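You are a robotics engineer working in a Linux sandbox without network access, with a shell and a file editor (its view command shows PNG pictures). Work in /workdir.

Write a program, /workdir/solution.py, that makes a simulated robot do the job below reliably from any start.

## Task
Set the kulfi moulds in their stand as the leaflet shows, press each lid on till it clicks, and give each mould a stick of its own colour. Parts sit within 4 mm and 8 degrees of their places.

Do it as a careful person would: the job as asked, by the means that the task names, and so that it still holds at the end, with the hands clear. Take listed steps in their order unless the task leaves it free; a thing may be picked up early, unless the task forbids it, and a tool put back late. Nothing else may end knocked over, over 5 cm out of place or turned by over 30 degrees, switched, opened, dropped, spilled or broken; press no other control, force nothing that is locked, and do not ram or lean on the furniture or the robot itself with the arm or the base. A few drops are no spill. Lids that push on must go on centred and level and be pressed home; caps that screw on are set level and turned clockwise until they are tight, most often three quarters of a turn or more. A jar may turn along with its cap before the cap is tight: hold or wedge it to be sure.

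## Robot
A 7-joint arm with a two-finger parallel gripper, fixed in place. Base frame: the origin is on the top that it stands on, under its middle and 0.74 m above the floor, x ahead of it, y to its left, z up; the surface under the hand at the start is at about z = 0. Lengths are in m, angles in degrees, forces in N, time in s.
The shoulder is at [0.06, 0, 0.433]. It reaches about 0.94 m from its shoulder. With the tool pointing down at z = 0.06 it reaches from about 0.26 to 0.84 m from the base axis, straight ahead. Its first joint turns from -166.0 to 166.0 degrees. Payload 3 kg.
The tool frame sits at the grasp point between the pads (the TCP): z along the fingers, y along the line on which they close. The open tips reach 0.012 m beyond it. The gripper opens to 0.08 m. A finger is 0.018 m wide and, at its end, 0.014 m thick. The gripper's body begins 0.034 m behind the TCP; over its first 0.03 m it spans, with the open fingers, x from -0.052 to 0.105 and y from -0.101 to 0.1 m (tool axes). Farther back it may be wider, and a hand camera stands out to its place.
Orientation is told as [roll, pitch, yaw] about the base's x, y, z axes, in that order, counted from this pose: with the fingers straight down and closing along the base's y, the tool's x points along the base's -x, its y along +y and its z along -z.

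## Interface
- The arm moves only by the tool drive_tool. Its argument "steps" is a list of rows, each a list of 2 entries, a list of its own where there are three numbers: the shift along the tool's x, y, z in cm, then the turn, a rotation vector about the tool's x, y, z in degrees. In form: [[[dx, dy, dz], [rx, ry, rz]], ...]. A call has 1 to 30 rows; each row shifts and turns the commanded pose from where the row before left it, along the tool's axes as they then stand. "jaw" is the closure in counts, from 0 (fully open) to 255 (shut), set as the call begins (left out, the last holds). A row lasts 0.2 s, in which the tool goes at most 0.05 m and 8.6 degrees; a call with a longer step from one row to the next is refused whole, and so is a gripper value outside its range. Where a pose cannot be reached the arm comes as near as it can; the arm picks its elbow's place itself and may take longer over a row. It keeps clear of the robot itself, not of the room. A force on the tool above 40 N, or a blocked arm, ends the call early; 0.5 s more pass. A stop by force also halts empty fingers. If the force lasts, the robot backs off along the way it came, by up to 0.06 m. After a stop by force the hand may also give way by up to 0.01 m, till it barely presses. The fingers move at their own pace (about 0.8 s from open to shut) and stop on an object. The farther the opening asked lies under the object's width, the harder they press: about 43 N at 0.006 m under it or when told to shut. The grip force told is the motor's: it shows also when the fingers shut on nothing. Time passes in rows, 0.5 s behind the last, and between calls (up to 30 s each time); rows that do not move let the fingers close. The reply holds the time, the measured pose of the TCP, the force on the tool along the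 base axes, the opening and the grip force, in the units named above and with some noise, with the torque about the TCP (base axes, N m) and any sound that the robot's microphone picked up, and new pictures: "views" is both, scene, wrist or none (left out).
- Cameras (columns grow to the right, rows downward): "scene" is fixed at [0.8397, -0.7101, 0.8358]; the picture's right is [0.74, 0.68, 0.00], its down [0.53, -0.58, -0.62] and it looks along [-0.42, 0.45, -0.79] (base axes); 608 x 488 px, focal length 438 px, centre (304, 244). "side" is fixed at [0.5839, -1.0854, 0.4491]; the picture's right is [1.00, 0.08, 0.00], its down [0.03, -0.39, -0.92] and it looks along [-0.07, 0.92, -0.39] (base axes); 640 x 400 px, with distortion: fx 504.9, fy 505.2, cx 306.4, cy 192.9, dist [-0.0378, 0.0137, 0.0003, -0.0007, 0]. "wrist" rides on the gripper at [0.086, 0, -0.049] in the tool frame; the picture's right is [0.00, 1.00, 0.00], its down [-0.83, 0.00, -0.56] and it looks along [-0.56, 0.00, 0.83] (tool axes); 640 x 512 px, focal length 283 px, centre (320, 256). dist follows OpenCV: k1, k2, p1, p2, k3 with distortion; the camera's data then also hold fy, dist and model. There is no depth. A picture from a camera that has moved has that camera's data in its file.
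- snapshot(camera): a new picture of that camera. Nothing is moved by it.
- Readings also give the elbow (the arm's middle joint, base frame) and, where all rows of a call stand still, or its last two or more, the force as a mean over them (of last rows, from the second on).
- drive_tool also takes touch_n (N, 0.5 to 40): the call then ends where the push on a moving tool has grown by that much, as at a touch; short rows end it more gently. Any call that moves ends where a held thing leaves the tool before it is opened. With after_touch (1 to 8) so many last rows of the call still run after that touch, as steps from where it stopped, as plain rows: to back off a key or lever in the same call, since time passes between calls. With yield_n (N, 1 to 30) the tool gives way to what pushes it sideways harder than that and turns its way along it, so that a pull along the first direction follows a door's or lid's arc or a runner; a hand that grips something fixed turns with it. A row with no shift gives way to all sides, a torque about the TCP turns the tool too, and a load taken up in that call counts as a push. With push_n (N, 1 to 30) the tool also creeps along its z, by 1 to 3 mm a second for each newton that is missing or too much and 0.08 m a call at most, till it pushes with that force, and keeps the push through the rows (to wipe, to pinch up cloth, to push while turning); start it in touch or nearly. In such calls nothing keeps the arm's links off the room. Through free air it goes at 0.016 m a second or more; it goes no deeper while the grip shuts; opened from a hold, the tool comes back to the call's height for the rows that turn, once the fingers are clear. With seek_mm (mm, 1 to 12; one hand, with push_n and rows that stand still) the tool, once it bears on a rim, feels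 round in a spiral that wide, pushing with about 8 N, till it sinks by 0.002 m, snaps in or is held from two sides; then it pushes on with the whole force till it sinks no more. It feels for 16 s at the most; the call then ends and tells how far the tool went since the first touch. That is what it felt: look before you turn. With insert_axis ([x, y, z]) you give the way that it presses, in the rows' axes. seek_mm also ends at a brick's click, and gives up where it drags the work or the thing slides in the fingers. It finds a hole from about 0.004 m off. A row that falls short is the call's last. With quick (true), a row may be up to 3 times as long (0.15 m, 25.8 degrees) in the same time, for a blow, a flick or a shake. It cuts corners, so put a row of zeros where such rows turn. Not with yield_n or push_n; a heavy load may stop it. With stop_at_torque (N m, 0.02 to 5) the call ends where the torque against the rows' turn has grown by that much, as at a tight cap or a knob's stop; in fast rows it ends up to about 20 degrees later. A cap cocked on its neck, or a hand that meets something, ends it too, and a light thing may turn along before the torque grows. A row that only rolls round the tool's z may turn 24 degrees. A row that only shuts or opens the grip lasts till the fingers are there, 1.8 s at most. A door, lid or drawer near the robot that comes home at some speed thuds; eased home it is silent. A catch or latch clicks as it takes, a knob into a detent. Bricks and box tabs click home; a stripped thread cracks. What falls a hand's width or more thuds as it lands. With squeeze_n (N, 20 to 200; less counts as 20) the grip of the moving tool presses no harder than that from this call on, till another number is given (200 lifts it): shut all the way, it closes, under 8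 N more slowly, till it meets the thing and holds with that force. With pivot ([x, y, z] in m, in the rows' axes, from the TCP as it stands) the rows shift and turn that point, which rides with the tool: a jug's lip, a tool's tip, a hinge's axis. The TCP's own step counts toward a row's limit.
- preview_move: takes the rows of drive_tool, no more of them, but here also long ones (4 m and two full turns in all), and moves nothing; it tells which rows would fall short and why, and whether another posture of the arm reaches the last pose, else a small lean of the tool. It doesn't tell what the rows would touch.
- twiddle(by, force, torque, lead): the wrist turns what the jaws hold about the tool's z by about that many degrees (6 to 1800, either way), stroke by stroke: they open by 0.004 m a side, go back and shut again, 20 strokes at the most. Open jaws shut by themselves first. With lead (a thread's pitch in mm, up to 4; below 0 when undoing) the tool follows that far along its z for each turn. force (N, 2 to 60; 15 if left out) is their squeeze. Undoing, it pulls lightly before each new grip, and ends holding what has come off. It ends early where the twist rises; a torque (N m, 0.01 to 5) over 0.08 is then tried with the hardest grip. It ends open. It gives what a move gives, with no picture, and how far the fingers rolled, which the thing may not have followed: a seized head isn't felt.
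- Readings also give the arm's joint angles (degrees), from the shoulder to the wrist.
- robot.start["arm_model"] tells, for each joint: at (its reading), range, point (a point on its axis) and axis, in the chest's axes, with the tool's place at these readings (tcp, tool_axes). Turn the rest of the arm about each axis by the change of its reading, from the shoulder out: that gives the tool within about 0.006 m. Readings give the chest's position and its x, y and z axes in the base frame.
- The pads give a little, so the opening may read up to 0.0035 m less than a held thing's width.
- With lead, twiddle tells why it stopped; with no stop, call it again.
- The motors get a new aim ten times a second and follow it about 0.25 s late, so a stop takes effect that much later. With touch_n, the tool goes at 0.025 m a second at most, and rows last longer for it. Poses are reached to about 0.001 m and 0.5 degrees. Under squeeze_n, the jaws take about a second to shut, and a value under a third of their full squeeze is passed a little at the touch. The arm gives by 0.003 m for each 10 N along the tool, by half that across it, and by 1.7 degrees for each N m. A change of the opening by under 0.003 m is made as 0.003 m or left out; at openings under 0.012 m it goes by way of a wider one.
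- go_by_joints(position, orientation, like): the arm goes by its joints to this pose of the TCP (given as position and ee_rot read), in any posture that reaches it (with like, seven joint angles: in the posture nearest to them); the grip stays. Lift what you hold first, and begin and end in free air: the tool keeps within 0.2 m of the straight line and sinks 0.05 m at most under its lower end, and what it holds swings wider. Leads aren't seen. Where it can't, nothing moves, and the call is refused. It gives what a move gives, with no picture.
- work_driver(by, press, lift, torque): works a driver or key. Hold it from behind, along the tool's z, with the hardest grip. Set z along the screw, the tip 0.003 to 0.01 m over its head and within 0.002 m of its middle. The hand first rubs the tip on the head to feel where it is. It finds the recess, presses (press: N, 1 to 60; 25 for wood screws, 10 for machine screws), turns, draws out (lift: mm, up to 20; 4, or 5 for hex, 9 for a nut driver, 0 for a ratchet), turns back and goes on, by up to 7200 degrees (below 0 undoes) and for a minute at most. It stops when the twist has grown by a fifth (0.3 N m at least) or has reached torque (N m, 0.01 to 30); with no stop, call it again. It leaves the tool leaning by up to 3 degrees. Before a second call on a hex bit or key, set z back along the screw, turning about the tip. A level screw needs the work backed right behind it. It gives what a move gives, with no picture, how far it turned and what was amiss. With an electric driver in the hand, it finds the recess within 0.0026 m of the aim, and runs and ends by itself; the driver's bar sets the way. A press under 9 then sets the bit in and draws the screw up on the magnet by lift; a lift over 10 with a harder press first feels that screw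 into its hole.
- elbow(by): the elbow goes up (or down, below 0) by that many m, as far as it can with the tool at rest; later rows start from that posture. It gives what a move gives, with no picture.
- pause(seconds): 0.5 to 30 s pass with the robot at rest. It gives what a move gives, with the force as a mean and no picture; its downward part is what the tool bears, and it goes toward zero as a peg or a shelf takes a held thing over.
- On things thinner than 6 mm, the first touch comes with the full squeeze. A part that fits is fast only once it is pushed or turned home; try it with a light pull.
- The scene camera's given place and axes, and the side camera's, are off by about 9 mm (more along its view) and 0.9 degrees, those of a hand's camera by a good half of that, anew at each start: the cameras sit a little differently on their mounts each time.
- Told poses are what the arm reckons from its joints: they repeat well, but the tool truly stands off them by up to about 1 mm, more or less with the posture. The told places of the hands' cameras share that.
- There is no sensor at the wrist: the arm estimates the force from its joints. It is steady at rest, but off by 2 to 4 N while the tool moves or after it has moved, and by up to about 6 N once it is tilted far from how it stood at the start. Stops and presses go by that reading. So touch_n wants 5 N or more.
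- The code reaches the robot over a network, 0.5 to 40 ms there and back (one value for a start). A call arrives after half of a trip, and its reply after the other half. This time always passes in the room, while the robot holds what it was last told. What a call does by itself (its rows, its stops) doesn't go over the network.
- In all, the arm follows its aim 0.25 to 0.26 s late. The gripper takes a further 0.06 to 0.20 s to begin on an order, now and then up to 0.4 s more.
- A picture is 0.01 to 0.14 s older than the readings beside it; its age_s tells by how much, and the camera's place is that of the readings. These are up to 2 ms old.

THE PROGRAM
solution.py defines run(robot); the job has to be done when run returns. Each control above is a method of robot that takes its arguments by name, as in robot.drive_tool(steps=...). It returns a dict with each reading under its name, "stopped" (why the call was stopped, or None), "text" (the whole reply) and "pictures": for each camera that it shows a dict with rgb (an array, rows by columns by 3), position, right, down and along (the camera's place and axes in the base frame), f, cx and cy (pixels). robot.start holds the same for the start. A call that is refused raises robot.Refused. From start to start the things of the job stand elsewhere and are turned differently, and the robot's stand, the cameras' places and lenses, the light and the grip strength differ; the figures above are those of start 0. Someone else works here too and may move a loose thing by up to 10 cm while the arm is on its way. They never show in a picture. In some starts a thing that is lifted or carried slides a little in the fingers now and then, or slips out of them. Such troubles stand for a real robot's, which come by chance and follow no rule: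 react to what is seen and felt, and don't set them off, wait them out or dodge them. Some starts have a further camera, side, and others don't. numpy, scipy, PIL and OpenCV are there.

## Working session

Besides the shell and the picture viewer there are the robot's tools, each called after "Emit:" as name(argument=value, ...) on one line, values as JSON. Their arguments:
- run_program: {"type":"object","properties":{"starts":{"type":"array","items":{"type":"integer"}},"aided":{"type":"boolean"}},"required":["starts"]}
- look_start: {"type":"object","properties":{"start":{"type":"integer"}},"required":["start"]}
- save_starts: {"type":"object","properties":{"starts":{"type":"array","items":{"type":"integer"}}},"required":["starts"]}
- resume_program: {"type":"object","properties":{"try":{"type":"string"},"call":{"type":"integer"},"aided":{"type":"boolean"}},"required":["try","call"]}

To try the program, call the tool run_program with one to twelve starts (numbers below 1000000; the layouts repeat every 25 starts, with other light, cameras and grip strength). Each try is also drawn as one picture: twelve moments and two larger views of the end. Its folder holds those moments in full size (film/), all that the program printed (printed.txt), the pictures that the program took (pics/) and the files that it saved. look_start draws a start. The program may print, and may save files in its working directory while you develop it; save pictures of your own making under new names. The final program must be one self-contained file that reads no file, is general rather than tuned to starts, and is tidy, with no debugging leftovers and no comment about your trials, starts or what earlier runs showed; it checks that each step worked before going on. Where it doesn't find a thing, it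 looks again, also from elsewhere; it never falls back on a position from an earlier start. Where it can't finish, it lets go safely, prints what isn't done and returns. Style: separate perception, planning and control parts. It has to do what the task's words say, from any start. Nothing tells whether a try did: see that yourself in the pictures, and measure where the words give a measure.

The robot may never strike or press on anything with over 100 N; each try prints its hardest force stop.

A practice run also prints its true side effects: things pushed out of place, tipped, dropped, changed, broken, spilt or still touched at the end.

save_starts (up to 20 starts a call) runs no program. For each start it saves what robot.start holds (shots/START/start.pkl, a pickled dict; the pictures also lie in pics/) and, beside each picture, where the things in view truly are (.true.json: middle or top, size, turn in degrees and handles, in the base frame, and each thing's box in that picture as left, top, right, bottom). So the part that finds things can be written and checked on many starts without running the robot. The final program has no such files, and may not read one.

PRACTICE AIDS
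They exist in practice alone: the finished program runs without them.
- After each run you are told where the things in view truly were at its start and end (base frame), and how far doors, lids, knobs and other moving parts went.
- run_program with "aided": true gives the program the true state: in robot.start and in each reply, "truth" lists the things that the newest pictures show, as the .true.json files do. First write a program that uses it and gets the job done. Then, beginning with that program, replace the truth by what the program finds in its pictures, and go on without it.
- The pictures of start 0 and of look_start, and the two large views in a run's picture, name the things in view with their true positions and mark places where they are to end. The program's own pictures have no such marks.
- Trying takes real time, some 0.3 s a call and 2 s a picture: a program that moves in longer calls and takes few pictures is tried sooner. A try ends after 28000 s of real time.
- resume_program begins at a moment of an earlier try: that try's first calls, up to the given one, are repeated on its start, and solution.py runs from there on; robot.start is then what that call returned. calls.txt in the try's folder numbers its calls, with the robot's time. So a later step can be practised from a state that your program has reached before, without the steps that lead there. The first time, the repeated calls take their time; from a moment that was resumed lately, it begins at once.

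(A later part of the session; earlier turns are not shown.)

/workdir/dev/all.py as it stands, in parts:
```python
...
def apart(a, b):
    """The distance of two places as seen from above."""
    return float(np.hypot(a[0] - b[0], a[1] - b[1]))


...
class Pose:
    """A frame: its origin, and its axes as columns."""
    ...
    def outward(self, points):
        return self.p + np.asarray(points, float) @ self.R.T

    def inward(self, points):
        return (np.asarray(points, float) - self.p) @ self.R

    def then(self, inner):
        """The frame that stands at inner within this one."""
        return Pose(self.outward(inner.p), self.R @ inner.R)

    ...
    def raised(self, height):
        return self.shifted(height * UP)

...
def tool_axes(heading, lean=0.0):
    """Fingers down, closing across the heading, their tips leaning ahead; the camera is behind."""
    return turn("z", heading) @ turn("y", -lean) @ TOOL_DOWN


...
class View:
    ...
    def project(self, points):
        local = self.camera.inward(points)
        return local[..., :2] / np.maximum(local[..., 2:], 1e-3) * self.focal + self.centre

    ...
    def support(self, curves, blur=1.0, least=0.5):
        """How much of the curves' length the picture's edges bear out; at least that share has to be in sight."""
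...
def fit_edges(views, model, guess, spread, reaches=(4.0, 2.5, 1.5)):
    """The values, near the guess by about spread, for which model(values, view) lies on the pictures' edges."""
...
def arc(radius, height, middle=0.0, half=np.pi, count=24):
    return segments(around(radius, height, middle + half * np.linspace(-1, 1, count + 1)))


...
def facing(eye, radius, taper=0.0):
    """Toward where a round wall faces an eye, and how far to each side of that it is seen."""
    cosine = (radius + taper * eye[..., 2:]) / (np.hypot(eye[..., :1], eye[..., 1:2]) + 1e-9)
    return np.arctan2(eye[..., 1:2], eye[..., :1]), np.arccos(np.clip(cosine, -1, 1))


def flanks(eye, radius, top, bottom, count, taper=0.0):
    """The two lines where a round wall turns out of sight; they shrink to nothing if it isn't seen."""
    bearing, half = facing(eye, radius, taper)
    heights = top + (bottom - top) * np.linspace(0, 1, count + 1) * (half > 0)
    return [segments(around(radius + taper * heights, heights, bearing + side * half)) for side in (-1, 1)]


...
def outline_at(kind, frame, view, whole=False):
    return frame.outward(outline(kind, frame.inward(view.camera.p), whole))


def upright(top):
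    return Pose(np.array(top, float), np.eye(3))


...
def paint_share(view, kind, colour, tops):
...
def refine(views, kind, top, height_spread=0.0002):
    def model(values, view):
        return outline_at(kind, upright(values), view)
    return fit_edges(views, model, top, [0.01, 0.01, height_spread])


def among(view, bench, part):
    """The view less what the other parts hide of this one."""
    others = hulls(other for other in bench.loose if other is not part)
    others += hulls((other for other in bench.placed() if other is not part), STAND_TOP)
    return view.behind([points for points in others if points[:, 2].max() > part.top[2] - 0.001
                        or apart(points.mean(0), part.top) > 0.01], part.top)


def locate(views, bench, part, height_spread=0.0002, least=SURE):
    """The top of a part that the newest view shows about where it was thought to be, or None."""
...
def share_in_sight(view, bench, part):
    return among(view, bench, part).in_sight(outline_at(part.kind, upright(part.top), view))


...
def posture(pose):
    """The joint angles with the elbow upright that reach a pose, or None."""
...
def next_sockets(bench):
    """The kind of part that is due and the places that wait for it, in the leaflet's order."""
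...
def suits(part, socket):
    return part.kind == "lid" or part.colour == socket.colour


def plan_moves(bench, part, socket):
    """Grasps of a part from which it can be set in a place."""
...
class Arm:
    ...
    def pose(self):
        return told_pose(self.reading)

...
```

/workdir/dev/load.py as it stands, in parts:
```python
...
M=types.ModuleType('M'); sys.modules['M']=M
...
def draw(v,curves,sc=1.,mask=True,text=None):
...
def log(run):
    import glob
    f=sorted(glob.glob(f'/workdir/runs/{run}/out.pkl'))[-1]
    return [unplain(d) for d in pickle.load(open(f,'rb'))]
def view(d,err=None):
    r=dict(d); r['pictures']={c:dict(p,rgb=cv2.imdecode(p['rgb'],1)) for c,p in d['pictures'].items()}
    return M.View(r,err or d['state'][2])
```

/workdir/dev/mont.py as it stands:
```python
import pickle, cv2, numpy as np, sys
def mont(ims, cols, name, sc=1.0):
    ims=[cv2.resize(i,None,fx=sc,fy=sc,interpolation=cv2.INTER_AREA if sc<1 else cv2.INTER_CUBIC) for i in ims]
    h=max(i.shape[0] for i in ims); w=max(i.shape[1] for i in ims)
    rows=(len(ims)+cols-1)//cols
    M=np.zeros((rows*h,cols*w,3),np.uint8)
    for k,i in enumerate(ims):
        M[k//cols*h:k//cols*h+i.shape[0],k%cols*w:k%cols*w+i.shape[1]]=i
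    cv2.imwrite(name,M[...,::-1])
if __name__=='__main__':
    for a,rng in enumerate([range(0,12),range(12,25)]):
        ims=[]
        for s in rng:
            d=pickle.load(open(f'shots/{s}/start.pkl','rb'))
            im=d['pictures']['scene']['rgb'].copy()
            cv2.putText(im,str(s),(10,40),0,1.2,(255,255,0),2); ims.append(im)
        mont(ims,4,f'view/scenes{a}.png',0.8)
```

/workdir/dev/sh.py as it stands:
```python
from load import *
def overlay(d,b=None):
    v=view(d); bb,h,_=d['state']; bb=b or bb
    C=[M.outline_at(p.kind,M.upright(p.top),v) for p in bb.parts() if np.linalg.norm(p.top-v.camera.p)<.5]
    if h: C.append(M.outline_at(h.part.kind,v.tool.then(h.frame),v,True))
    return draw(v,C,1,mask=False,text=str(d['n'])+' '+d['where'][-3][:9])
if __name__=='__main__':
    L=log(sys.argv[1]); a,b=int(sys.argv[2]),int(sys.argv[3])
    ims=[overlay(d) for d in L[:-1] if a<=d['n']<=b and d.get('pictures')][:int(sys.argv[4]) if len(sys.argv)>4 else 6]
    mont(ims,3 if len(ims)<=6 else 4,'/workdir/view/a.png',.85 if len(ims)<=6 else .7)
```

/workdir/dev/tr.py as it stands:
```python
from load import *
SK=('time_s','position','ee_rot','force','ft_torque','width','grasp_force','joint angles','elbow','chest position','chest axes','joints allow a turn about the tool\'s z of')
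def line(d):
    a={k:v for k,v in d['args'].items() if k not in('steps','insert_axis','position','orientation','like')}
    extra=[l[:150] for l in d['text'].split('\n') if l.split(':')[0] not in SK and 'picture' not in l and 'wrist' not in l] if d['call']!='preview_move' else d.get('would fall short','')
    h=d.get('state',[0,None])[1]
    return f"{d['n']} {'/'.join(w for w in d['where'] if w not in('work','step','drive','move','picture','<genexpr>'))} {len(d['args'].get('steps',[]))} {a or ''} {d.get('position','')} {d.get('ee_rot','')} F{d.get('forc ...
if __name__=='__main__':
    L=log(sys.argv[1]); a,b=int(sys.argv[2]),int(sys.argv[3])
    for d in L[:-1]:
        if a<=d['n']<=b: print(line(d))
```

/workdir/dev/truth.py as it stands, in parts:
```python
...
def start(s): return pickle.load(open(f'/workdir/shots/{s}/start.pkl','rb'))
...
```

View /workdir/view/a.png

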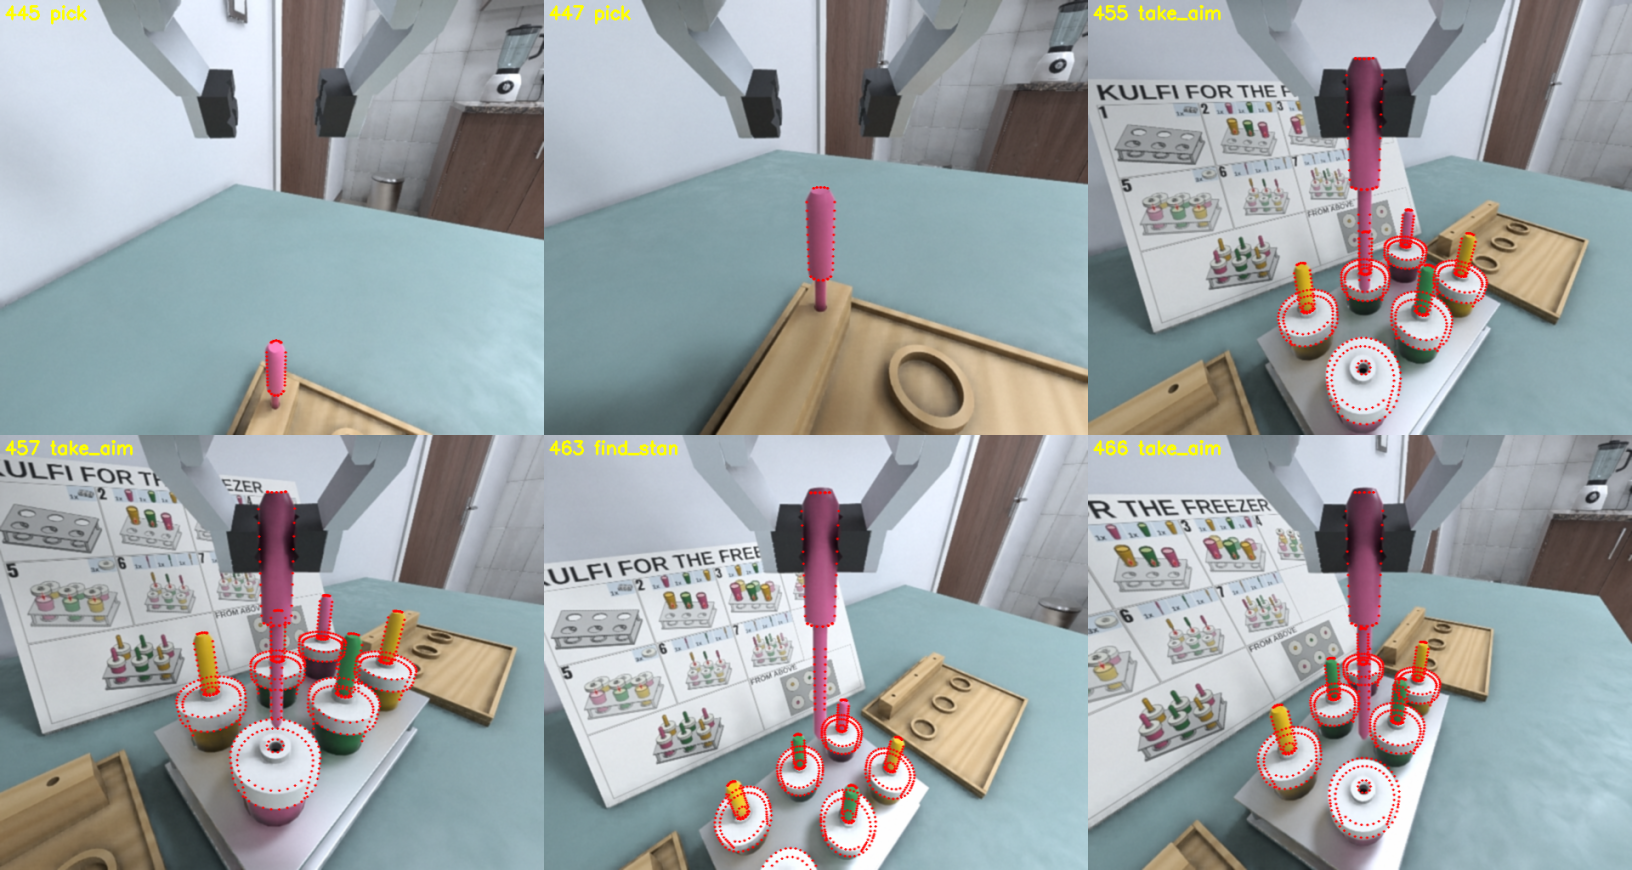

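```bash
cd /workdir/dev && python tr.py 012_start3 473 520 | grep -v "look 1\|can_drive" | sed 's/the force on the tool changed.*got/TOUCH/' | cut -c1-190; python - <<'E'
from load import *
L=log('012_start3')
for n in (459,471,492): print(L[n-1]['joint angles'])
print([j['range'] for j in pickle.load(open('/workdir/shots/0/start.pkl','rb'))['arm_model']['joints']])
E
```

```text
473 reorient/find_stand_while_holding/rise 5  [0.4593, 0.1486, 0.3188] [0.1, -29.9, 30.6] F[0.6, -1.7, 2.6] w0.012  H[ -5.2  -0.1 -12.4]/30.4
474 reorient/find_stand_while_holding 2  [0.4958, 0.1698, 0.3184] [0.1, -29.9, 30.6] F[-1.1, -2.0, 1.8] w0.012  H[ -5.2  -0.1 -12.4]/30.4
478 place/carry_over 5  [0.5256, 0.1509, 0.2486] [0.1, -30.7, -1.8] F[-0.4, -0.4, 1.3] w0.012  H[ -5.2  -0.1 -12.4]/30.4
480 place 3 {'touch_n': 8} [0.5265, 0.1524, 0.2253] [0.0, -29.1, -2.1] F[0.3, -1.2, 1.6] w0.012 ["stopped in row 3: TOUCH"] H[ -4.8  -0.2 -12.7]/28.9
481 reorient/find_stand_while_holding/rise 3  [0.5253, 0.1512, 0.3203] [0.0, -29.1, -2.1] F[-0.5, -0.8, 2.0] w0.012  H[ -4.8  -0.2 -12.7]/28.9
482 reorient/find_stand_while_holding 2  [0.5615, 0.1903, 0.3202] [0.0, -29.1, -2.1] F[-0.5, -1.6, 2.5] w0.012  H[ -4.8  -0.2 -12.7]/28.9
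484 reorient/find_stand_while_holding 2  [0.4922, 0.1923, 0.3204] [0.0, -29.4, -2.1] F[-0.2, -1.1, 2.7] w0.012  H[ -4.8  -0.2 -12.7]/28.9
487 place/carry_over 3  [0.527, 0.1508, 0.2503] [0.1, -29.3, -2.1] F[0.1, -0.7, 1.3] w0.012  H[ -4.8  -0.2 -12.7]/28.9
489 place 3 {'touch_n': 8} [0.5284, 0.1509, 0.1935] [0.1, -27.4, -1.7] F[-2.0, -0.9, 1.8] w0.012  H[ -4.1  -0.1 -12.9]/27.3
491 place 1  [0.5307, 0.1518, 0.1938] [0.1, -25.7, -1.9] F[-2.0, -0.5, 1.4] w0.012  H[ -3.7  -0.2 -12.9]/25.5
492 place/seat_stick/descend 12 {'touch_n': 6} [0.5298, 0.1518, 0.1782] [0.1, -25.5, -1.8] F[-0.3, -1.7, 2.5] w0.012 ["stopped in row 10: TOUCH"] H[ -3.7  -0.2 -12.9]/25.5
493 place/seat_stick/press/press 4 {'push_n': 10, 'seek_mm': 4} [0.5212, 0.154, 0.1347] [-1.2, -23.3, -1.9] F[0.7, -1.5, 2.0] w0.012 ['mean force: [-0.55, -1.22, 8.54]', 'the tool went since
494 place/seat_stick/press/press 16 {'push_n': 15} [0.5212, 0.154, 0.1315] [-1.0, -23.2, -2.0] F[0.4, -2.6, 14.7] w0.012 ['mean force: [-0.99, -2.33, 13.46]'] H[ -3.7  -0.2 -12.9]/25.5
495 reorient/find_stand_while_holding/rise 6  [0.521, 0.154, 0.3157] [-1.2, -23.3, -2.0] F[-0.7, -1.1, 1.8] w0.012  H[ -3.7  -0.2 -12.9]/25.5
496 reorient/find_stand_while_holding 2  [0.5619, 0.1916, 0.3202] [-1.2, -23.3, -1.9] F[-0.2, -2.0, 1.2] w0.012  H[ -3.7  -0.2 -12.9]/25.5
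498 reorient/find_stand_while_holding 3  [0.4916, 0.1937, 0.3196] [-1.2, -23.3, -2.0] F[0.7, -1.9, 1.0] w0.012  H[ -3.7  -0.2 -12.9]/25.5
501 place/carry_over 3  [0.4619, 0.1485, 0.2497] [-0.1, -25.4, -9.5] F[0.0, -0.6, 1.3] w0.012  H[ -3.7  -0.2 -12.9]/25.5
503 place 3 {'touch_n': 8} [0.4595, 0.1467, 0.1933] [0.0, -26.0, -9.4] F[0.8, -0.4, 1.7] w0.012  H[ -4.8   0.4 -12.9]/25.9
505 place 1  [0.4608, 0.1464, 0.1925] [0.0, -25.9, -9.4] F[0.2, -0.6, 1.5] w0.012  H[ -3.6   0.7 -13.7]/26.3
506 place/seat_stick/descend 12 {'touch_n': 6} [0.4606, 0.1466, 0.1891] [0.0, -26.2, -9.3] F[0.0, -0.9, 1.5] w0.012 ["stopped in row 3: TOUCH"] H[ -3.6   0.7 -13.7]/26.3
507 place/seat_stick/press/press 4 {'push_n': 10, 'seek_mm': 4} [0.4614, 0.147, 0.1728] [-0.2, -29.8, -9.6] F[-0.9, -1.1, 3.0] w0.012 ['mean force: [-0.09, -0.94, 8.48]', 'the tool went sinc
508 reorient/find_stand_while_holding/rise 5  [0.4608, 0.1465, 0.3205] [-0.1, -29.8, -9.6] F[0.0, -0.8, 1.2] w0.012  H[ -3.6   0.7 -13.7]/26.3
509 reorient/find_stand_while_holding 2  [0.4937, 0.191, 0.3196] [-0.2, -29.8, -9.5] F[-0.2, -0.5, 1.2] w0.012  H[ -3.6   0.7 -13.7]/26.3
512 place/carry_over 21  [0.7627, -0.4643, 0.2486] [0.2, -26.5, -33.4] F[-1.1, -0.1, 1.6] w0.012  H[ -3.6   0.7 -13.7]/26.3
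514 <module>/finish/put_back 22  [0.8851, 0.2522, 0.2501] [0.0, -33.7, 27.0] F[-0.2, -2.0, 1.7] w0.012  H[ -4.7   0.5 -13.9]/33.5
515 <module>/finish/put_back 4 {'touch_n': 8} [0.89, 0.2546, 0.1448] [0.0, -33.7, 26.9] F[0.6, -1.3, 2.0] w0.012  H[ -4.7   0.5 -13.9]/33.5
516 finish/put_back/lower/descend 16 {'touch_n': 6} [0.8909, 0.254, 0.1314] [-0.1, -33.8, 26.9] F[-0.5, -1.1, 2.1] w0.012 ["stopped in row 5: TOUCH"] H[ -4.7   0.5 -13.9]/33.5
517 _run_code/<module>/finish/put_back/set_jaws 1 {'jaw': 159} [0.8905, 0.2546, 0.1313] [-0.1, -33.8, 26.9] F[0.0, -1.0, 1.5] w0.03 ['mean force: [-0.17, -1.08, 1.64]'] H[ -4.7   0.5 -13.9]/
518 <module>/finish/put_back 6  [0.8849, 0.2527, 0.2501] [-0.1, -33.8, 27.0] F[-0.9, -1.1, 2.5] w0.03 
519 _run_code/<module>/finish/rise 2  [0.885, 0.2516, 0.3204] [-0.1, -33.8, 27.0] F[0.9, -0.4, 2.3] w0.03 
[-37.9, 22.9, 57.7, 159.2, 28.7, -12.6, -64.9]
[-4.1, 23.5, 20.5, 162.2, -1.2, -33.2, -16.6]
[-115.5, -33.2, 125.6, 142.0, -64.4, -18.9, 89.6]Traceback (most recent call last):
  File "<stdin>", line 4, in <module>
KeyError: 'joints'
```

View /workdir/runs/012_start3/film.png

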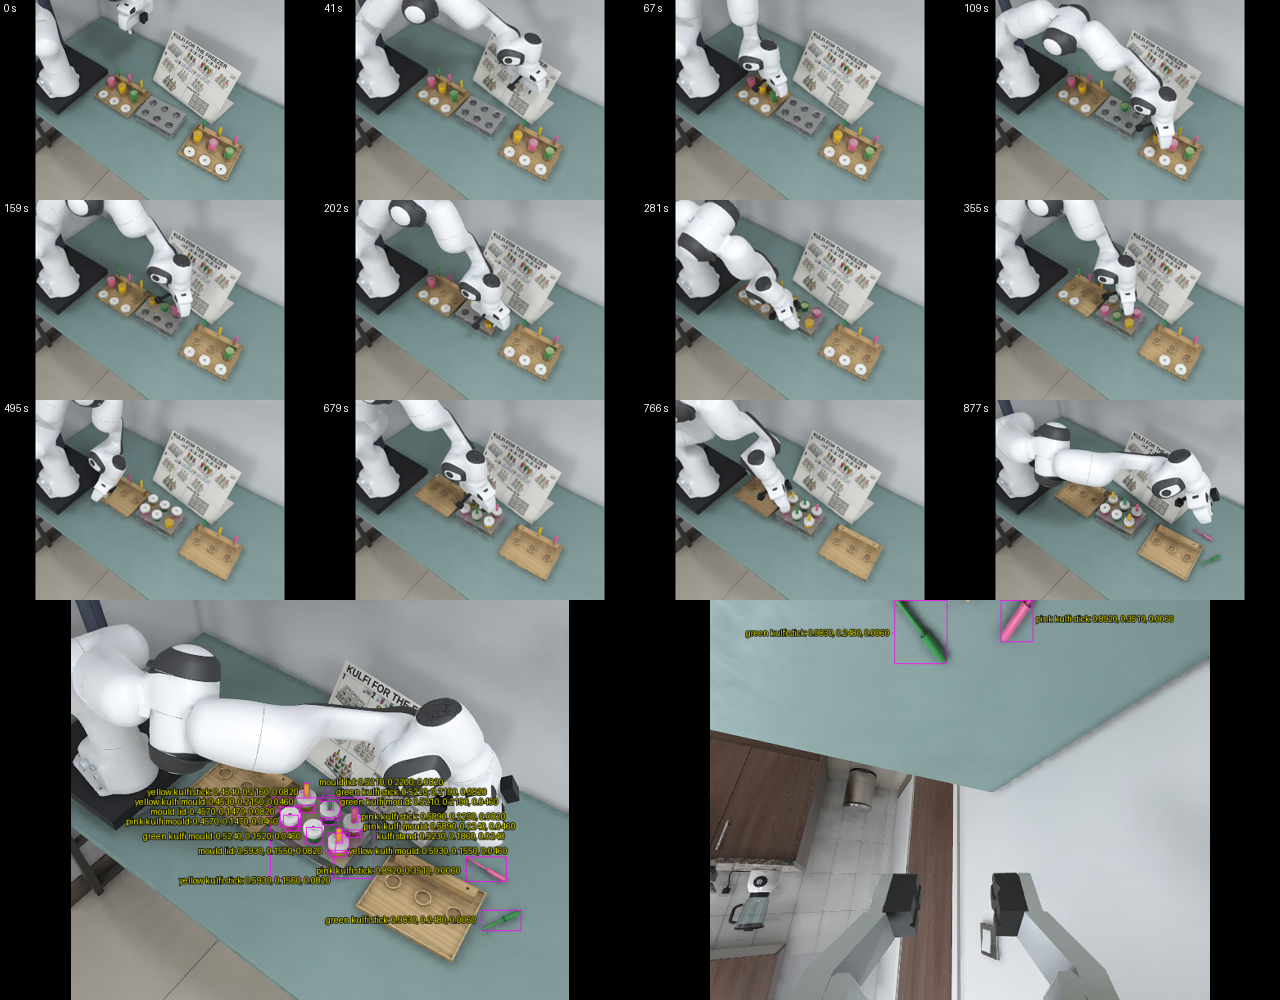

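```bash
cd /workdir/dev && python - <<'E'
from load import *
import pprint
am=pickle.load(open('/workdir/shots/0/start.pkl','rb'))['arm_model']
print(type(am), list(am.keys()) if isinstance(am,dict) else len(am))
print(str(am)[:1500])
E
grep -n -i "refus\|no way" ../runs/012_start14/calls.txt | head -3 | cut -c1-420;  grep -n -i "refus\|no way" ../runs/012_start19/calls.txt | head -3 | cut -c1-420; tail -8 ../runs/012_start14/calls.txt | cut -c1-250
```

```text
<class 'dict'> ['at', 'range', 'point', 'axis', 'slides', 'tcp', 'tool_axes']
{'at': [-45.08, 7.51, -1.2, 139.33, 0.16, 33.22, -46.51], 'range': [[-164.0, 164.0], [-99.0, 99.0], [-164.0, 164.0], [6.0, 174.0], [-164.0, 164.0], [-33.0, 179.0], [-209.0, 119.0]], 'point': [[0.06, 0.0, 0.0], [0.06, 0.0, 0.0], [0.0891, -0.0292, 0.3133], [0.1457, -0.0883, 0.3026], [0.3381, -0.2906, 0.0263], [0.3381, -0.2906, 0.0263], [0.3986, -0.3543, -0.0808]], 'axis': [[0.0, 0.0, 1.0], [0.7081, 0.7062, 0.0], [0.0922, -0.0925, 0.9914], [0.7226, 0.6913, -0.0027], [0.3766, -0.3969, -0.8371], [0.7242, 0.6896, -0.0012], [-0.0015, -0.0002, -1.0]], 'slides': [False, False, False, False, False, False, False], 'tcp': [0.3985, -0.3543, -0.1808], 'tool_axes': [[-1.0, -0.002, 0.0015], [-0.002, 1.0, -0.0002], [-0.0015, -0.0002, -1.0]]}
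297 504.4 s go_by_joints
298 505.4 s drive_tool
299 506.1 s drive_tool
300 508.4 s drive_tool
301 513.4 s go_by_joints
302 514.3 s drive_tool
303 515.0 s drive_tool
304 517.5 s drive_tool
```

```bash
cd /workdir/dev && python tr.py 012_start13 1 700 | grep "seat_stick" | sed 's/the force on the tool changed.*got/TOUCH/;s/place\/seat_stick//' | cut -c1-260 | tail -9
```

```text
415 /lower/descend 17 {'touch_n': 6} [0.5804, -0.2631, 0.1221] [0.2, -0.2, 13.0] F[-0.4, -1.1, 0.3] w0.0123 ["stopped in row 17: TOUCH"] H[  0.3   0.2 -12.1]/0.1
438 /descend 12 {'touch_n': 6} [0.4841, -0.254, 0.1743] [0.2, 3.9, 59.1] F[0.3, -0.2, -1.3] w0.012  H[  2.    0.1 -12.2]/-4.1
439 /lower/descend 17 {'touch_n': 6} [0.4844, -0.2543, 0.1227] [0.3, 3.9, 59.2] F[0.5, -0.6, 0.5] w0.012 ["stopped in row 17: TOUCH"] H[  2.    0.1 -12.2]/-4.1
462 /descend 12 {'touch_n': 6} [0.529, -0.3077, 0.1749] [-0.2, -1.3, -13.3] F[-0.4, -0.6, -0.7] w0.012  H[  1.9  -0.  -11.7]/1.4
463 /lower/descend 17 {'touch_n': 6} [0.5286, -0.3079, 0.1243] [-0.2, -1.3, -13.3] F[1.2, -1.2, 0.2] w0.012 ["stopped in row 15: TOUCH"] H[  1.9  -0.  -11.7]/1.4
486 /descend 12 {'touch_n': 6} [0.4395, -0.2041, 0.1774] [-0.1, -23.6, 11.7] F[-0.3, 0.1, 1.1] w0.012 ["stopped in row 12: TOUCH"] H[ -4.    0.1 -11.6]/23.4
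487 /press/press 4 {'push_n': 10, 'seek_mm': 4} [0.437, -0.2043, 0.1739] [-0.8, -23.8, 11.4] F[3.3, -2.2, 6.2] w0.0119 ['mean force: [0.59, -0.14, 7.33]', 'the tool went since the first touch: [-0.0027, -0.0004, -0.0036]'] H[ -4.    0.1 -11.6]/23.4
497 /descend 12 {'touch_n': 6} [0.4399, -0.2031, 0.1746] [0.7, -23.3, -18.4] F[0.3, -0.2, -0.6] w0.0119 ["stopped in row 11: TOUCH"] H[ -3.7   0.1 -12.7]/24.3
498 /press/press 4 {'push_n': 10, 'seek_mm': 4} [0.4295, -0.1988, 0.116] [2.2, -17.1, -19.2] F[-0.2, -0.3, 0.9] w0.0119 ['mean force: [-0.37, 0.57, 4.01]', 'the tool went since the first touch: [-0.0106, 0.0035, -0.0568]', 'stopped in row 4: it sank and bears 
```

```bash
cd /workdir/dev && cat > t5.py <<'E'
from load import *
for run,ns in (('012_start14',None),('012_start19',None)):
    L=log(run)
    for i,d in enumerate(L[:-1]):
        if i and d['n']!=L[i-1]['n']+1:
            p=L[i-1]; b=p['state'][0]
            print(run,p['n'],p['where'],p['position'],p['ee_rot'],p['joint angles'])
            kind,waiting=M.next_sockets(b)
            parts=sorted([q for q in b.loose if q.kind==kind],key=lambda q:abs(M.apart(q.top,M.SHOULDER)-.52))
            c=next(((q,so,g) for q in parts for so in waiting if M.suits(q,so) for g in M.plan_moves(b,q,so)),None)
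            if c:
                q,so,g=c; pose=g.entry
                stops=[pose.raised(h) for h in np.linspace(max(0,M.TRANSIT-pose.p[2]),0,6)]
                high=next(s for s in stops if M.posture(s) is not None)
                print('   ',q,q.top,g.heading,g.lean,high.p,M.posture(high),M.posture(g.grip))
            if p['n']>290 or run[-1]=='9' and p['n']>400: break
E
python t5.py
```

```text
012_start14 247 ['step', 'choose_move', 'fly_to', 'rise', 'drive'] [0.601, 0.1661, 0.3203] [-0.1, -0.7, 36.8] [-91.1, -41.9, 100.5, 119.2, 48.6, 61.5, -51.7]
    white lid [0.2513 0.1024 0.02  ] 48.1506037683372 -4 [0.2863 0.1209 0.16  ] [-71.6408  16.7237  79.8673 171.7027 -66.8048  20.7666  26.    ] [ 30.3547  42.4656  -0.1499 169.259    2.408  -27.9388 -20.    ]
012_start14 261 ['step', 'choose_move', 'fly_to', 'rise', 'drive'] [0.5294, 0.1384, 0.3201] [-0.1, -0.1, -3.5] [6.6, -0.8, 9.9, 137.5, 0.1, 43.2, 19.9]
    white lid [0.2513 0.1024 0.02  ] 48.1506037683372 -4 [0.2863 0.1209 0.16  ] [-71.6408  16.7237  79.8673 171.7027 -66.8048  20.7666  26.    ] [ 30.3547  42.4656  -0.1499 169.259    2.408  -27.9388 -20.    ]
012_start14 275 ['step', 'choose_move', 'fly_to', 'rise', 'drive'] [0.5296, 0.1384, 0.3198] [0.0, -0.1, -3.6] [6.7, -0.8, 9.8, 137.6, 0.2, 43.1, 19.9]
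    white lid [0.2513 0.1024 0.02  ] 48.1506037683372 -4 [0.2863 0.1209 0.16  ] [-71.6408  16.7237  79.8673 171.7027 -66.8048  20.7666  26.    ] [ 30.3547  42.4656  -0.1499 169.259    2.408  -27.9388 -20.    ]
012_start14 281 ['step', 'choose_move', 'fly_to', 'rise', 'drive'] [0.5299, 0.1384, 0.32] [0.1, 0.0, 86.5] [7.3, -0.7, 9.1, 137.4, 0.2, 43.4, -70.2]
    white lid [0.2513 0.1024 0.02  ] 48.1506037683372 -4 [0.2863 0.1209 0.16  ] [-71.6408  16.7237  79.8673 171.7027 -66.8048  20.7666  26.    ] [ 30.3547  42.4656  -0.1499 169.259    2.408  -27.9388 -20.    ]
012_start14 295 ['step', 'choose_move', 'fly_to', 'rise', 'drive'] [0.5299, 0.1382, 0.3202] [0.1, -0.2, -3.5] [6.6, -0.8, 9.7, 137.6, 0.3, 43.0, 19.6]
    white lid [0.2513 0.1024 0.02  ] 48.1506037683372 -4 [0.2863 0.1209 0.16  ] [-71.6408  16.7237  79.8673 171.7027 -66.8048  20.7666  26.    ] [ 30.3547  42.4656  -0.1499 169.259    2.408  -27.9388 -20.    ]
012_start19 246 ['step', 'choose_move', 'fly_to', 'rise', 'drive'] [0.5982, 0.1885, 0.3201] [-0.1, -0.7, 29.2] [15.4, 11.2, 4.0, 121.7, -1.1, 46.4, -9.1]
    white lid [0.2516 0.1149 0.0211] 40.948085141372886 -4 [0.2856 0.1352 0.16  ] [-64.644   12.8784  77.8385 171.759  -58.3645  17.0314  30.    ] [ 32.1136  41.4433  -0.1367 168.7084   1.2018 -26.205  -10.    ]
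012_start19 329 ['step', 'choose_move', 'fly_to', 'rise', 'drive'] [0.582, 0.1201, 0.3202] [-0.2, -0.2, 32.8] [9.1, 6.2, 3.9, 128.5, -0.8, 45.1, -19.3]
    white lid [0.25   0.1138 0.0211] 40.928642729641574 -4 [0.284  0.1341 0.16  ] [-66.2687  14.471   78.4489 171.6474 -61.4457  18.3923  32.    ] [ 32.083   41.636   -0.1207 168.9121   1.2078 -26.6016 -10.    ]
```

```bash
cd /workdir/dev && cat > picks.py <<'E'
from load import *
for run in sys.argv[1:]:
    L=log(run); first=next(d for d in L if 'choose_move' in d.get('where',[]))['state'][0]
    out=[]; prev=None
    for d in L[:-1]:
        h=d['state'][1]
        if h and not prev:
            q=min([p for p in first.loose if p.kind==h.part.kind],key=lambda p:M.apart(p.top,h.part.top))
            out.append(f"{d['n']}{h.part.kind[0]}:{M.apart(q.top,h.part.top)*1000:.0f}/{h.lean:.0f}")
        prev=h
    print(run,' '.join(out))
E
python picks.py 011_start0 011_start3 012_start3 012_start13 012_start14 012_start19; python - <<'E'
from load import *
L=log('012_start19')
for d in L[:-1]:
    if d['n']>=246 and d['n']<=345 and (d.get('pictures')):
        b=d['state'][0]; print(d['n'],d['where'][-4:-2],b.stand.p,round(b.stand.yaw,1),[len(s.parts) for s in b.sockets],len(b.loose))
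E
```

```text
011_start0 43m:1/0 66m:1/0 89m:2/0 112m:1/0 135m:1/-8 158m:1/24 181l:1/0 217l:1/0 242l:0/0 267l:1/0 292l:1/24 317l:1/12 342s:1/0 365s:1/0 388s:1/0 411s:0/0 462s:1/-4 485s:1/28
011_start3 43m:1/0 66m:1/0 89m:1/0 112m:1/0 135m:1/-4 158m:1/28 181l:1/0 206l:1/0 229l:0/0 254l:1/-4 277l:1/32 302l:1/-28
012_start3 43m:1/0 66m:1/0 89m:1/0 112m:1/0 135m:0/-4 158m:1/28 181l:0/0 206l:1/0 231l:0/0 256l:0/-4 281l:1/32 306l:1/-28 331s:2/0 355s:1/0 379s:1/0 403s:1/0 427s:1/0 451s:1/28
012_start13 43m:1/0 66m:1/0 89m:0/0 112m:1/0 135m:1/24 178m:1/-12 201l:1/0 226l:1/0 251l:1/0 275l:1/-4 300l:1/20 333l:1/20 358s:0/0 382s:1/0 406s:1/0 430s:0/-4 454s:1/4 478s:0/32
012_start14 43m:2/0 66m:1/0 90m:1/0 113m:1/0 136m:1/12 159m:1/24 182l:1/0 207l:1/0 233l:0/0
012_start19 43m:1/0 66m:5/0 89m:1/0 112m:0/0 135m:1/8 158m:2/20 181l:1/0 207l:1/0 232l:0/0 317m:143/0
251 ['inspect_stand', 'look_at'] [0.5232 0.1659 0.    ] -9.6 [2, 2, 2, 1, 1, 1] 9
255 ['inspect_stand', 'look_at'] [0.5233 0.1665 0.    ] -9.7 [2, 2, 2, 1, 1, 1] 9
259 ['inspect_stand', 'look_at'] [0.5234 0.1662 0.    ] -9.8 [2, 2, 2, 1, 1, 1] 9
263 ['survey_parts', 'look_at'] [0.5233 0.1658 0.    ] -9.7 [2, 2, 2, 1, 1, 0] 9
267 ['survey_parts', 'look_at'] [0.5233 0.1658 0.    ] -9.7 [2, 2, 2, 1, 1, 0] 9
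273 ['step', 'pick'] [0.5233 0.1658 0.    ] -9.7 [2, 2, 2, 1, 1, 0] 10
278 ['inspect_stand', 'look_at'] [0.5233 0.1658 0.    ] -9.7 [2, 2, 2, 1, 1, 0] 9
282 ['survey_parts', 'look_at'] [0.5232 0.1661 0.    ] -9.7 [2, 2, 2, 1, 1, 0] 9
286 ['survey_parts', 'look_at'] [0.5232 0.1661 0.    ] -9.7 [2, 2, 2, 1, 1, 0] 9
292 ['step', 'pick'] [0.5232 0.1661 0.    ] -9.7 [2, 2, 2, 1, 1, 0] 10
297 ['inspect_stand', 'look_at'] [0.5232 0.1661 0.    ] -9.7 [2, 2, 2, 1, 1, 0] 9
301 ['survey_parts', 'look_at'] [0.5235 0.1662 0.    ] -9.7 [2, 2, 2, 1, 1, 0] 9
305 ['survey_parts', 'look_at'] [0.5235 0.1662 0.    ] -9.7 [2, 2, 2, 1, 1, 0] 9
311 ['step', 'pick'] [0.5235 0.1662 0.    ] -9.7 [2, 2, 2, 1, 1, 0] 10
313 ['step', 'pick'] [0.5235 0.1662 0.    ] -9.7 [2, 2, 2, 1, 1, 0] 10
321 ['place', 'take_aim'] [0.5235 0.1662 0.    ] -9.7 [2, 2, 2, 1, 1, 0] 9
323 ['place', 'take_aim'] [0.5237 0.1662 0.    ] -9.6 [2, 2, 2, 1, 1, 0] 9
328 ['step', 'place'] [0.5237 0.1661 0.    ] -9.5 [2, 2, 2, 1, 1, 1] 9
334 ['inspect_stand', 'look_at'] [0.5237 0.1661 0.    ] -9.5 [2, 2, 2, 1, 1, 1] 9
338 ['inspect_stand', 'look_at'] [0.5231 0.1664 0.    ] -9.8 [2, 2, 2, 1, 1, 1] 9
342 ['inspect_stand', 'look_at'] [0.5232 0.1659 0.    ] -9.7 [2, 2, 2, 1, 1, 1] 9
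```

```bash
cd /workdir/dev && python sh.py 012_start19 251 259 6 && python - <<'E'
from load import *
L=log('012_start19')
for d in L[:-1]:
    if d['n'] in (251,255,259):
        b=d['state'][0]; v=view(d)
        for s in b.sockets:
            p=list(s.parts.values())[-1]; va=M.among(v,b,p)
            t=M.refine([va],p.kind,p.top)
            print(d['n'],s,p,np.round((t-p.top)*1000,1),'sup %.2f paint %.2f sight %.2f'%(va.support(M.outline_at(p.kind,M.upright(t),va),1.5,.35),M.paint_share(va,p.kind,p.colour,t),M.share_in_sight(v,b,p)),M.locate([v],b,p) is not None)
E
```

```text
251 back left place white lid [-0.5  1.1  0.1] sup 0.96 paint 1.00 sight 1.00 True
251 back middle place white lid [-0.5  0.3  0.1] sup 0.96 paint 1.00 sight 1.00 True
251 back right place white lid [-0.3 -0.4  0.1] sup 0.87 paint 1.00 sight 1.00 True
251 front left place pink mould [-0.3 -0.   0. ] sup 0.92 paint 1.00 sight 1.00 True
251 front middle place green mould [ 0.1  0.4 -0.1] sup 0.93 paint 1.00 sight 1.00 True
251 front right place yellow mould [-1.4 -1.4 -0. ] sup 0.88 paint 0.43 sight 1.00 False
255 back left place white lid [-0.9  0.1  0.1] sup 0.95 paint 1.00 sight 1.00 True
255 back middle place white lid [-1.2 -0.5  0. ] sup 0.95 paint 1.00 sight 1.00 True
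255 back right place white lid [-1.1 -0.9  0.1] sup 0.96 paint 1.00 sight 1.00 True
255 front left place pink mould [-0.6 -1.2  0. ] sup 0.81 paint 1.00 sight 1.00 True
255 front middle place green mould [ 1.4  0.6 -0. ] sup 0.94 paint 0.73 sight 1.00 True
255 front right place yellow mould [-0.2 -0.2 -0. ] sup 0.96 paint 0.19 sight 1.00 False
259 back left place white lid [-0.3  0.3  0.1] sup 0.86 paint 1.00 sight 1.00 True
259 back middle place white lid [-0.4 -0.5 -0. ] sup 0.78 paint 1.00 sight 1.00 True
259 back right place white lid [-0.4 -1.   0. ] sup 0.70 paint 1.00 sight 1.00 True
259 front left place pink mould [-0.8 -0.3 -0. ] sup 0.93 paint 1.00 sight 1.00 True
259 front middle place green mould [-0.7  0.5 -0.1] sup 0.95 paint 0.44 sight 1.00 False
259 front right place yellow mould [-2.1 -0.6 -0.1] sup 0.92 paint 0.36 sight 1.00 False
```

View /workdir/view/a.png

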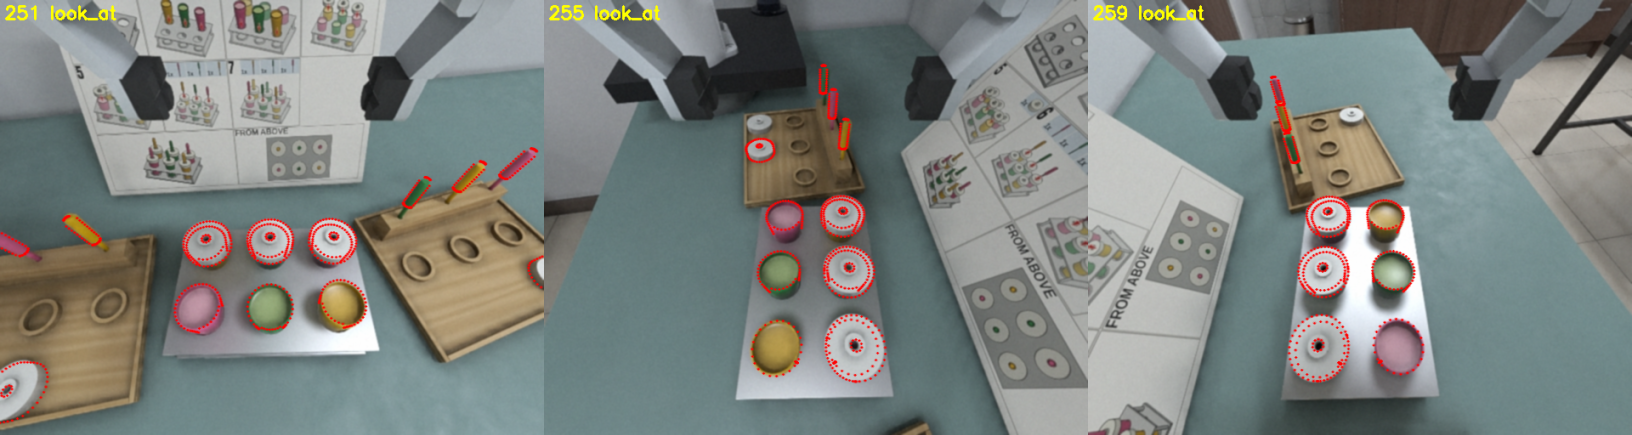

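```bash
cd /workdir/dev && cat > t6.py <<'E'
from load import *
ims=[]
for run in ('011_start0','012_start3','012_start13'):
    L=log(run); k=0
    pics=[d for d in L[:-1] if d.get('pictures') and d['state'][1] and d['state'][1].part.kind=='stick' and 'take_aim' in d['where']]
    for d in pics[0:2]+pics[10:12]:
        v=view(d); h=d['state'][1]; fr=v.tool.then(h.frame)
        c=v.project(fr.outward([0,0,-.104])); raw=cv2.imdecode(d['pictures']['wrist']['rgb'],1)
        x,y=int(c[0]),int(c[1]); im=cv2.resize(raw[y-22:y+22,x-22:x+22],None,fx=7,fy=7,interpolation=cv2.INTER_CUBIC)
        for z in (-.104,-.099,-.094):
            p=(v.project(fr.outward([0,0,z]))-[x-22,y-22]+.5)*7-.5; cv2.circle(im,tuple(map(int,p)),2,(255,0,0),-1)
        im=np.ascontiguousarray(im[::-1,::-1]); cv2.putText(im,f"{d['n']} {h.lean:.0f}",(5,20),0,.6,(255,255,0),2); ims.append(im)
mont(ims,6,'/workdir/view/a.png',.85)
E
python t6.py
```

```text
(no output)
```

View /workdir/view/a.png

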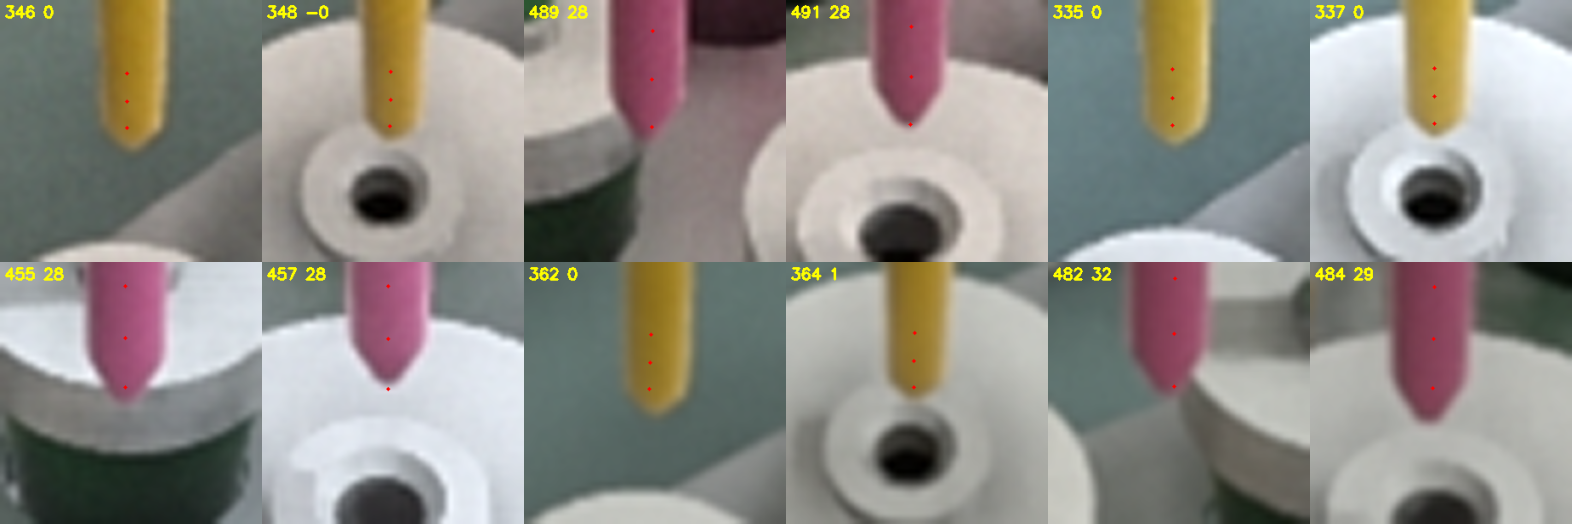

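```bash
cd /workdir/dev && cat > t7.py <<'E'
from load import *
V=[];H=[]
for run in ('011_start0','012_start3','012_start13'):
    L=log(run); prev=None; need=False
    for d in L[:-1]:
        h=d['state'][1]
        if h and not prev and h.part.kind=='stick': need=2; h0=h
        prev=h
        if need and d.get('pictures') and 'take_aim' in d['where']:
            need-=1
            if need==0: V.append(view(d)); H.append(h0)
print(len(V))
def prof(g,eye):
    rh,rt,ch,hl,rs,cl,rp,ln=g
    b,half=M.facing(eye,rh)
    tp=(rs-rp)/cl; tt=-(rh-rt)/ch
    e2=eye+[0,0,ln-cl]
    cone=[s+[0,0,cl-ln] for s in M.flanks(e2,rs,-.15*cl,-.85*cl,3,tp)]
    C=[M.arc(rt,0.,b+np.pi,.6*(np.pi-half),5),M.arc(rh,-hl,b,.8*half,6)]+M.flanks(eye,rh,-ch-.001,-hl,10)+M.flanks(eye,rs,-hl-.012,cl-ln,10)+cone+[M.arc(rp,-ln,b,1.,2)]
    C+=M.flanks(eye,rt,-.2*ch,-.8*ch,2,tt)
    return np.concatenate(C,-3)
def model(x,v):
    i=V.index(v); h=H[i]; p=x[8+4*i:12+4*i]
    R=M.tool_axes(0,h.lean+p[3]).T; R0=M.tool_axes(0,h.lean).T
    fr=v.tool.then(M.Pose(R@R0.T@h.top+p[:3],R))
    return fr.outward(prof(x[:8],fr.inward(v.camera.p)))
g=np.r_[.006,.0043,.003,.044,.0028,.005,.0007,.104,np.zeros(4*len(V))]
sp=np.r_[.0005,.001,.001,.002,.0005,.002,.0005,.002,np.tile([.0004,.0002,.0004,.2],len(V))]
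x=M.fit_edges(V,model,g,sp,(4,2.5,1.5,1.5))
print(x[:8]*1000)
for i,h in enumerate(H): print(h.part,round(h.lean),np.round(x[8+4*i:11+4*i]*1000,1),round(x[11+4*i],2),round(float(V[i].support(model(x,V[i]),1.)),2))
ims=[draw(V[i],[model(x,V[i])],2,False)[90:720,540:740] for i in (0,4,5,11,15,16,17)]
mont(ims,7,'/workdir/view/a.png',1)
E
python t7.py
```

```text
18
[  6.0331   3.5906   3.2678  44.6056   2.7562   3.4372   1.4736 104.5428]
yellow stick 0 [ 0.2 -0.1 -0.2] 0.1 0.88
green stick 0 [-0.2 -0.2  0.3] -0.06 0.87
pink stick 0 [-0.1 -0.  -0.5] -0.08 0.85
yellow stick 0 [ 0.1  0.  -0.1] 0.07 0.84
green stick -4 [ 0.1  0.1 -0.1] 0.13 0.81
pink stick 28 [-0.2  0.3 -0.4] -0.1 0.86
yellow stick 0 [ 0.2 -0.3  0.1] -0.03 0.74
pink stick 0 [-0.3 -0.2 -0.3] -0.19 0.82
green stick 0 [-0.2 -0.3  0.1] -0.01 0.9
green stick 0 [-0.3 -0.1  0.2] 0.04 0.85
yellow stick 0 [-0.1 -0.5 -0.3] 0.1 0.84
pink stick 28 [-0.  -0.1 -0.3] -0.14 0.86
yellow stick 0 [ 0.2 -0.2  0.4] 0.08 0.86
green stick 0 [-0.3 -0.1 -0.1] 0.09 0.9
pink stick 0 [-0.2  0.1 -0.2] -0.09 0.87
green stick -4 [ 0.4  0.1 -0.3] 0.21 0.86
yellow stick 4 [ 0.2 -0.2  0. ] 0.15 0.82
pink stick 32 [-0.2  0.1 -0.6] -0.14 0.89
```

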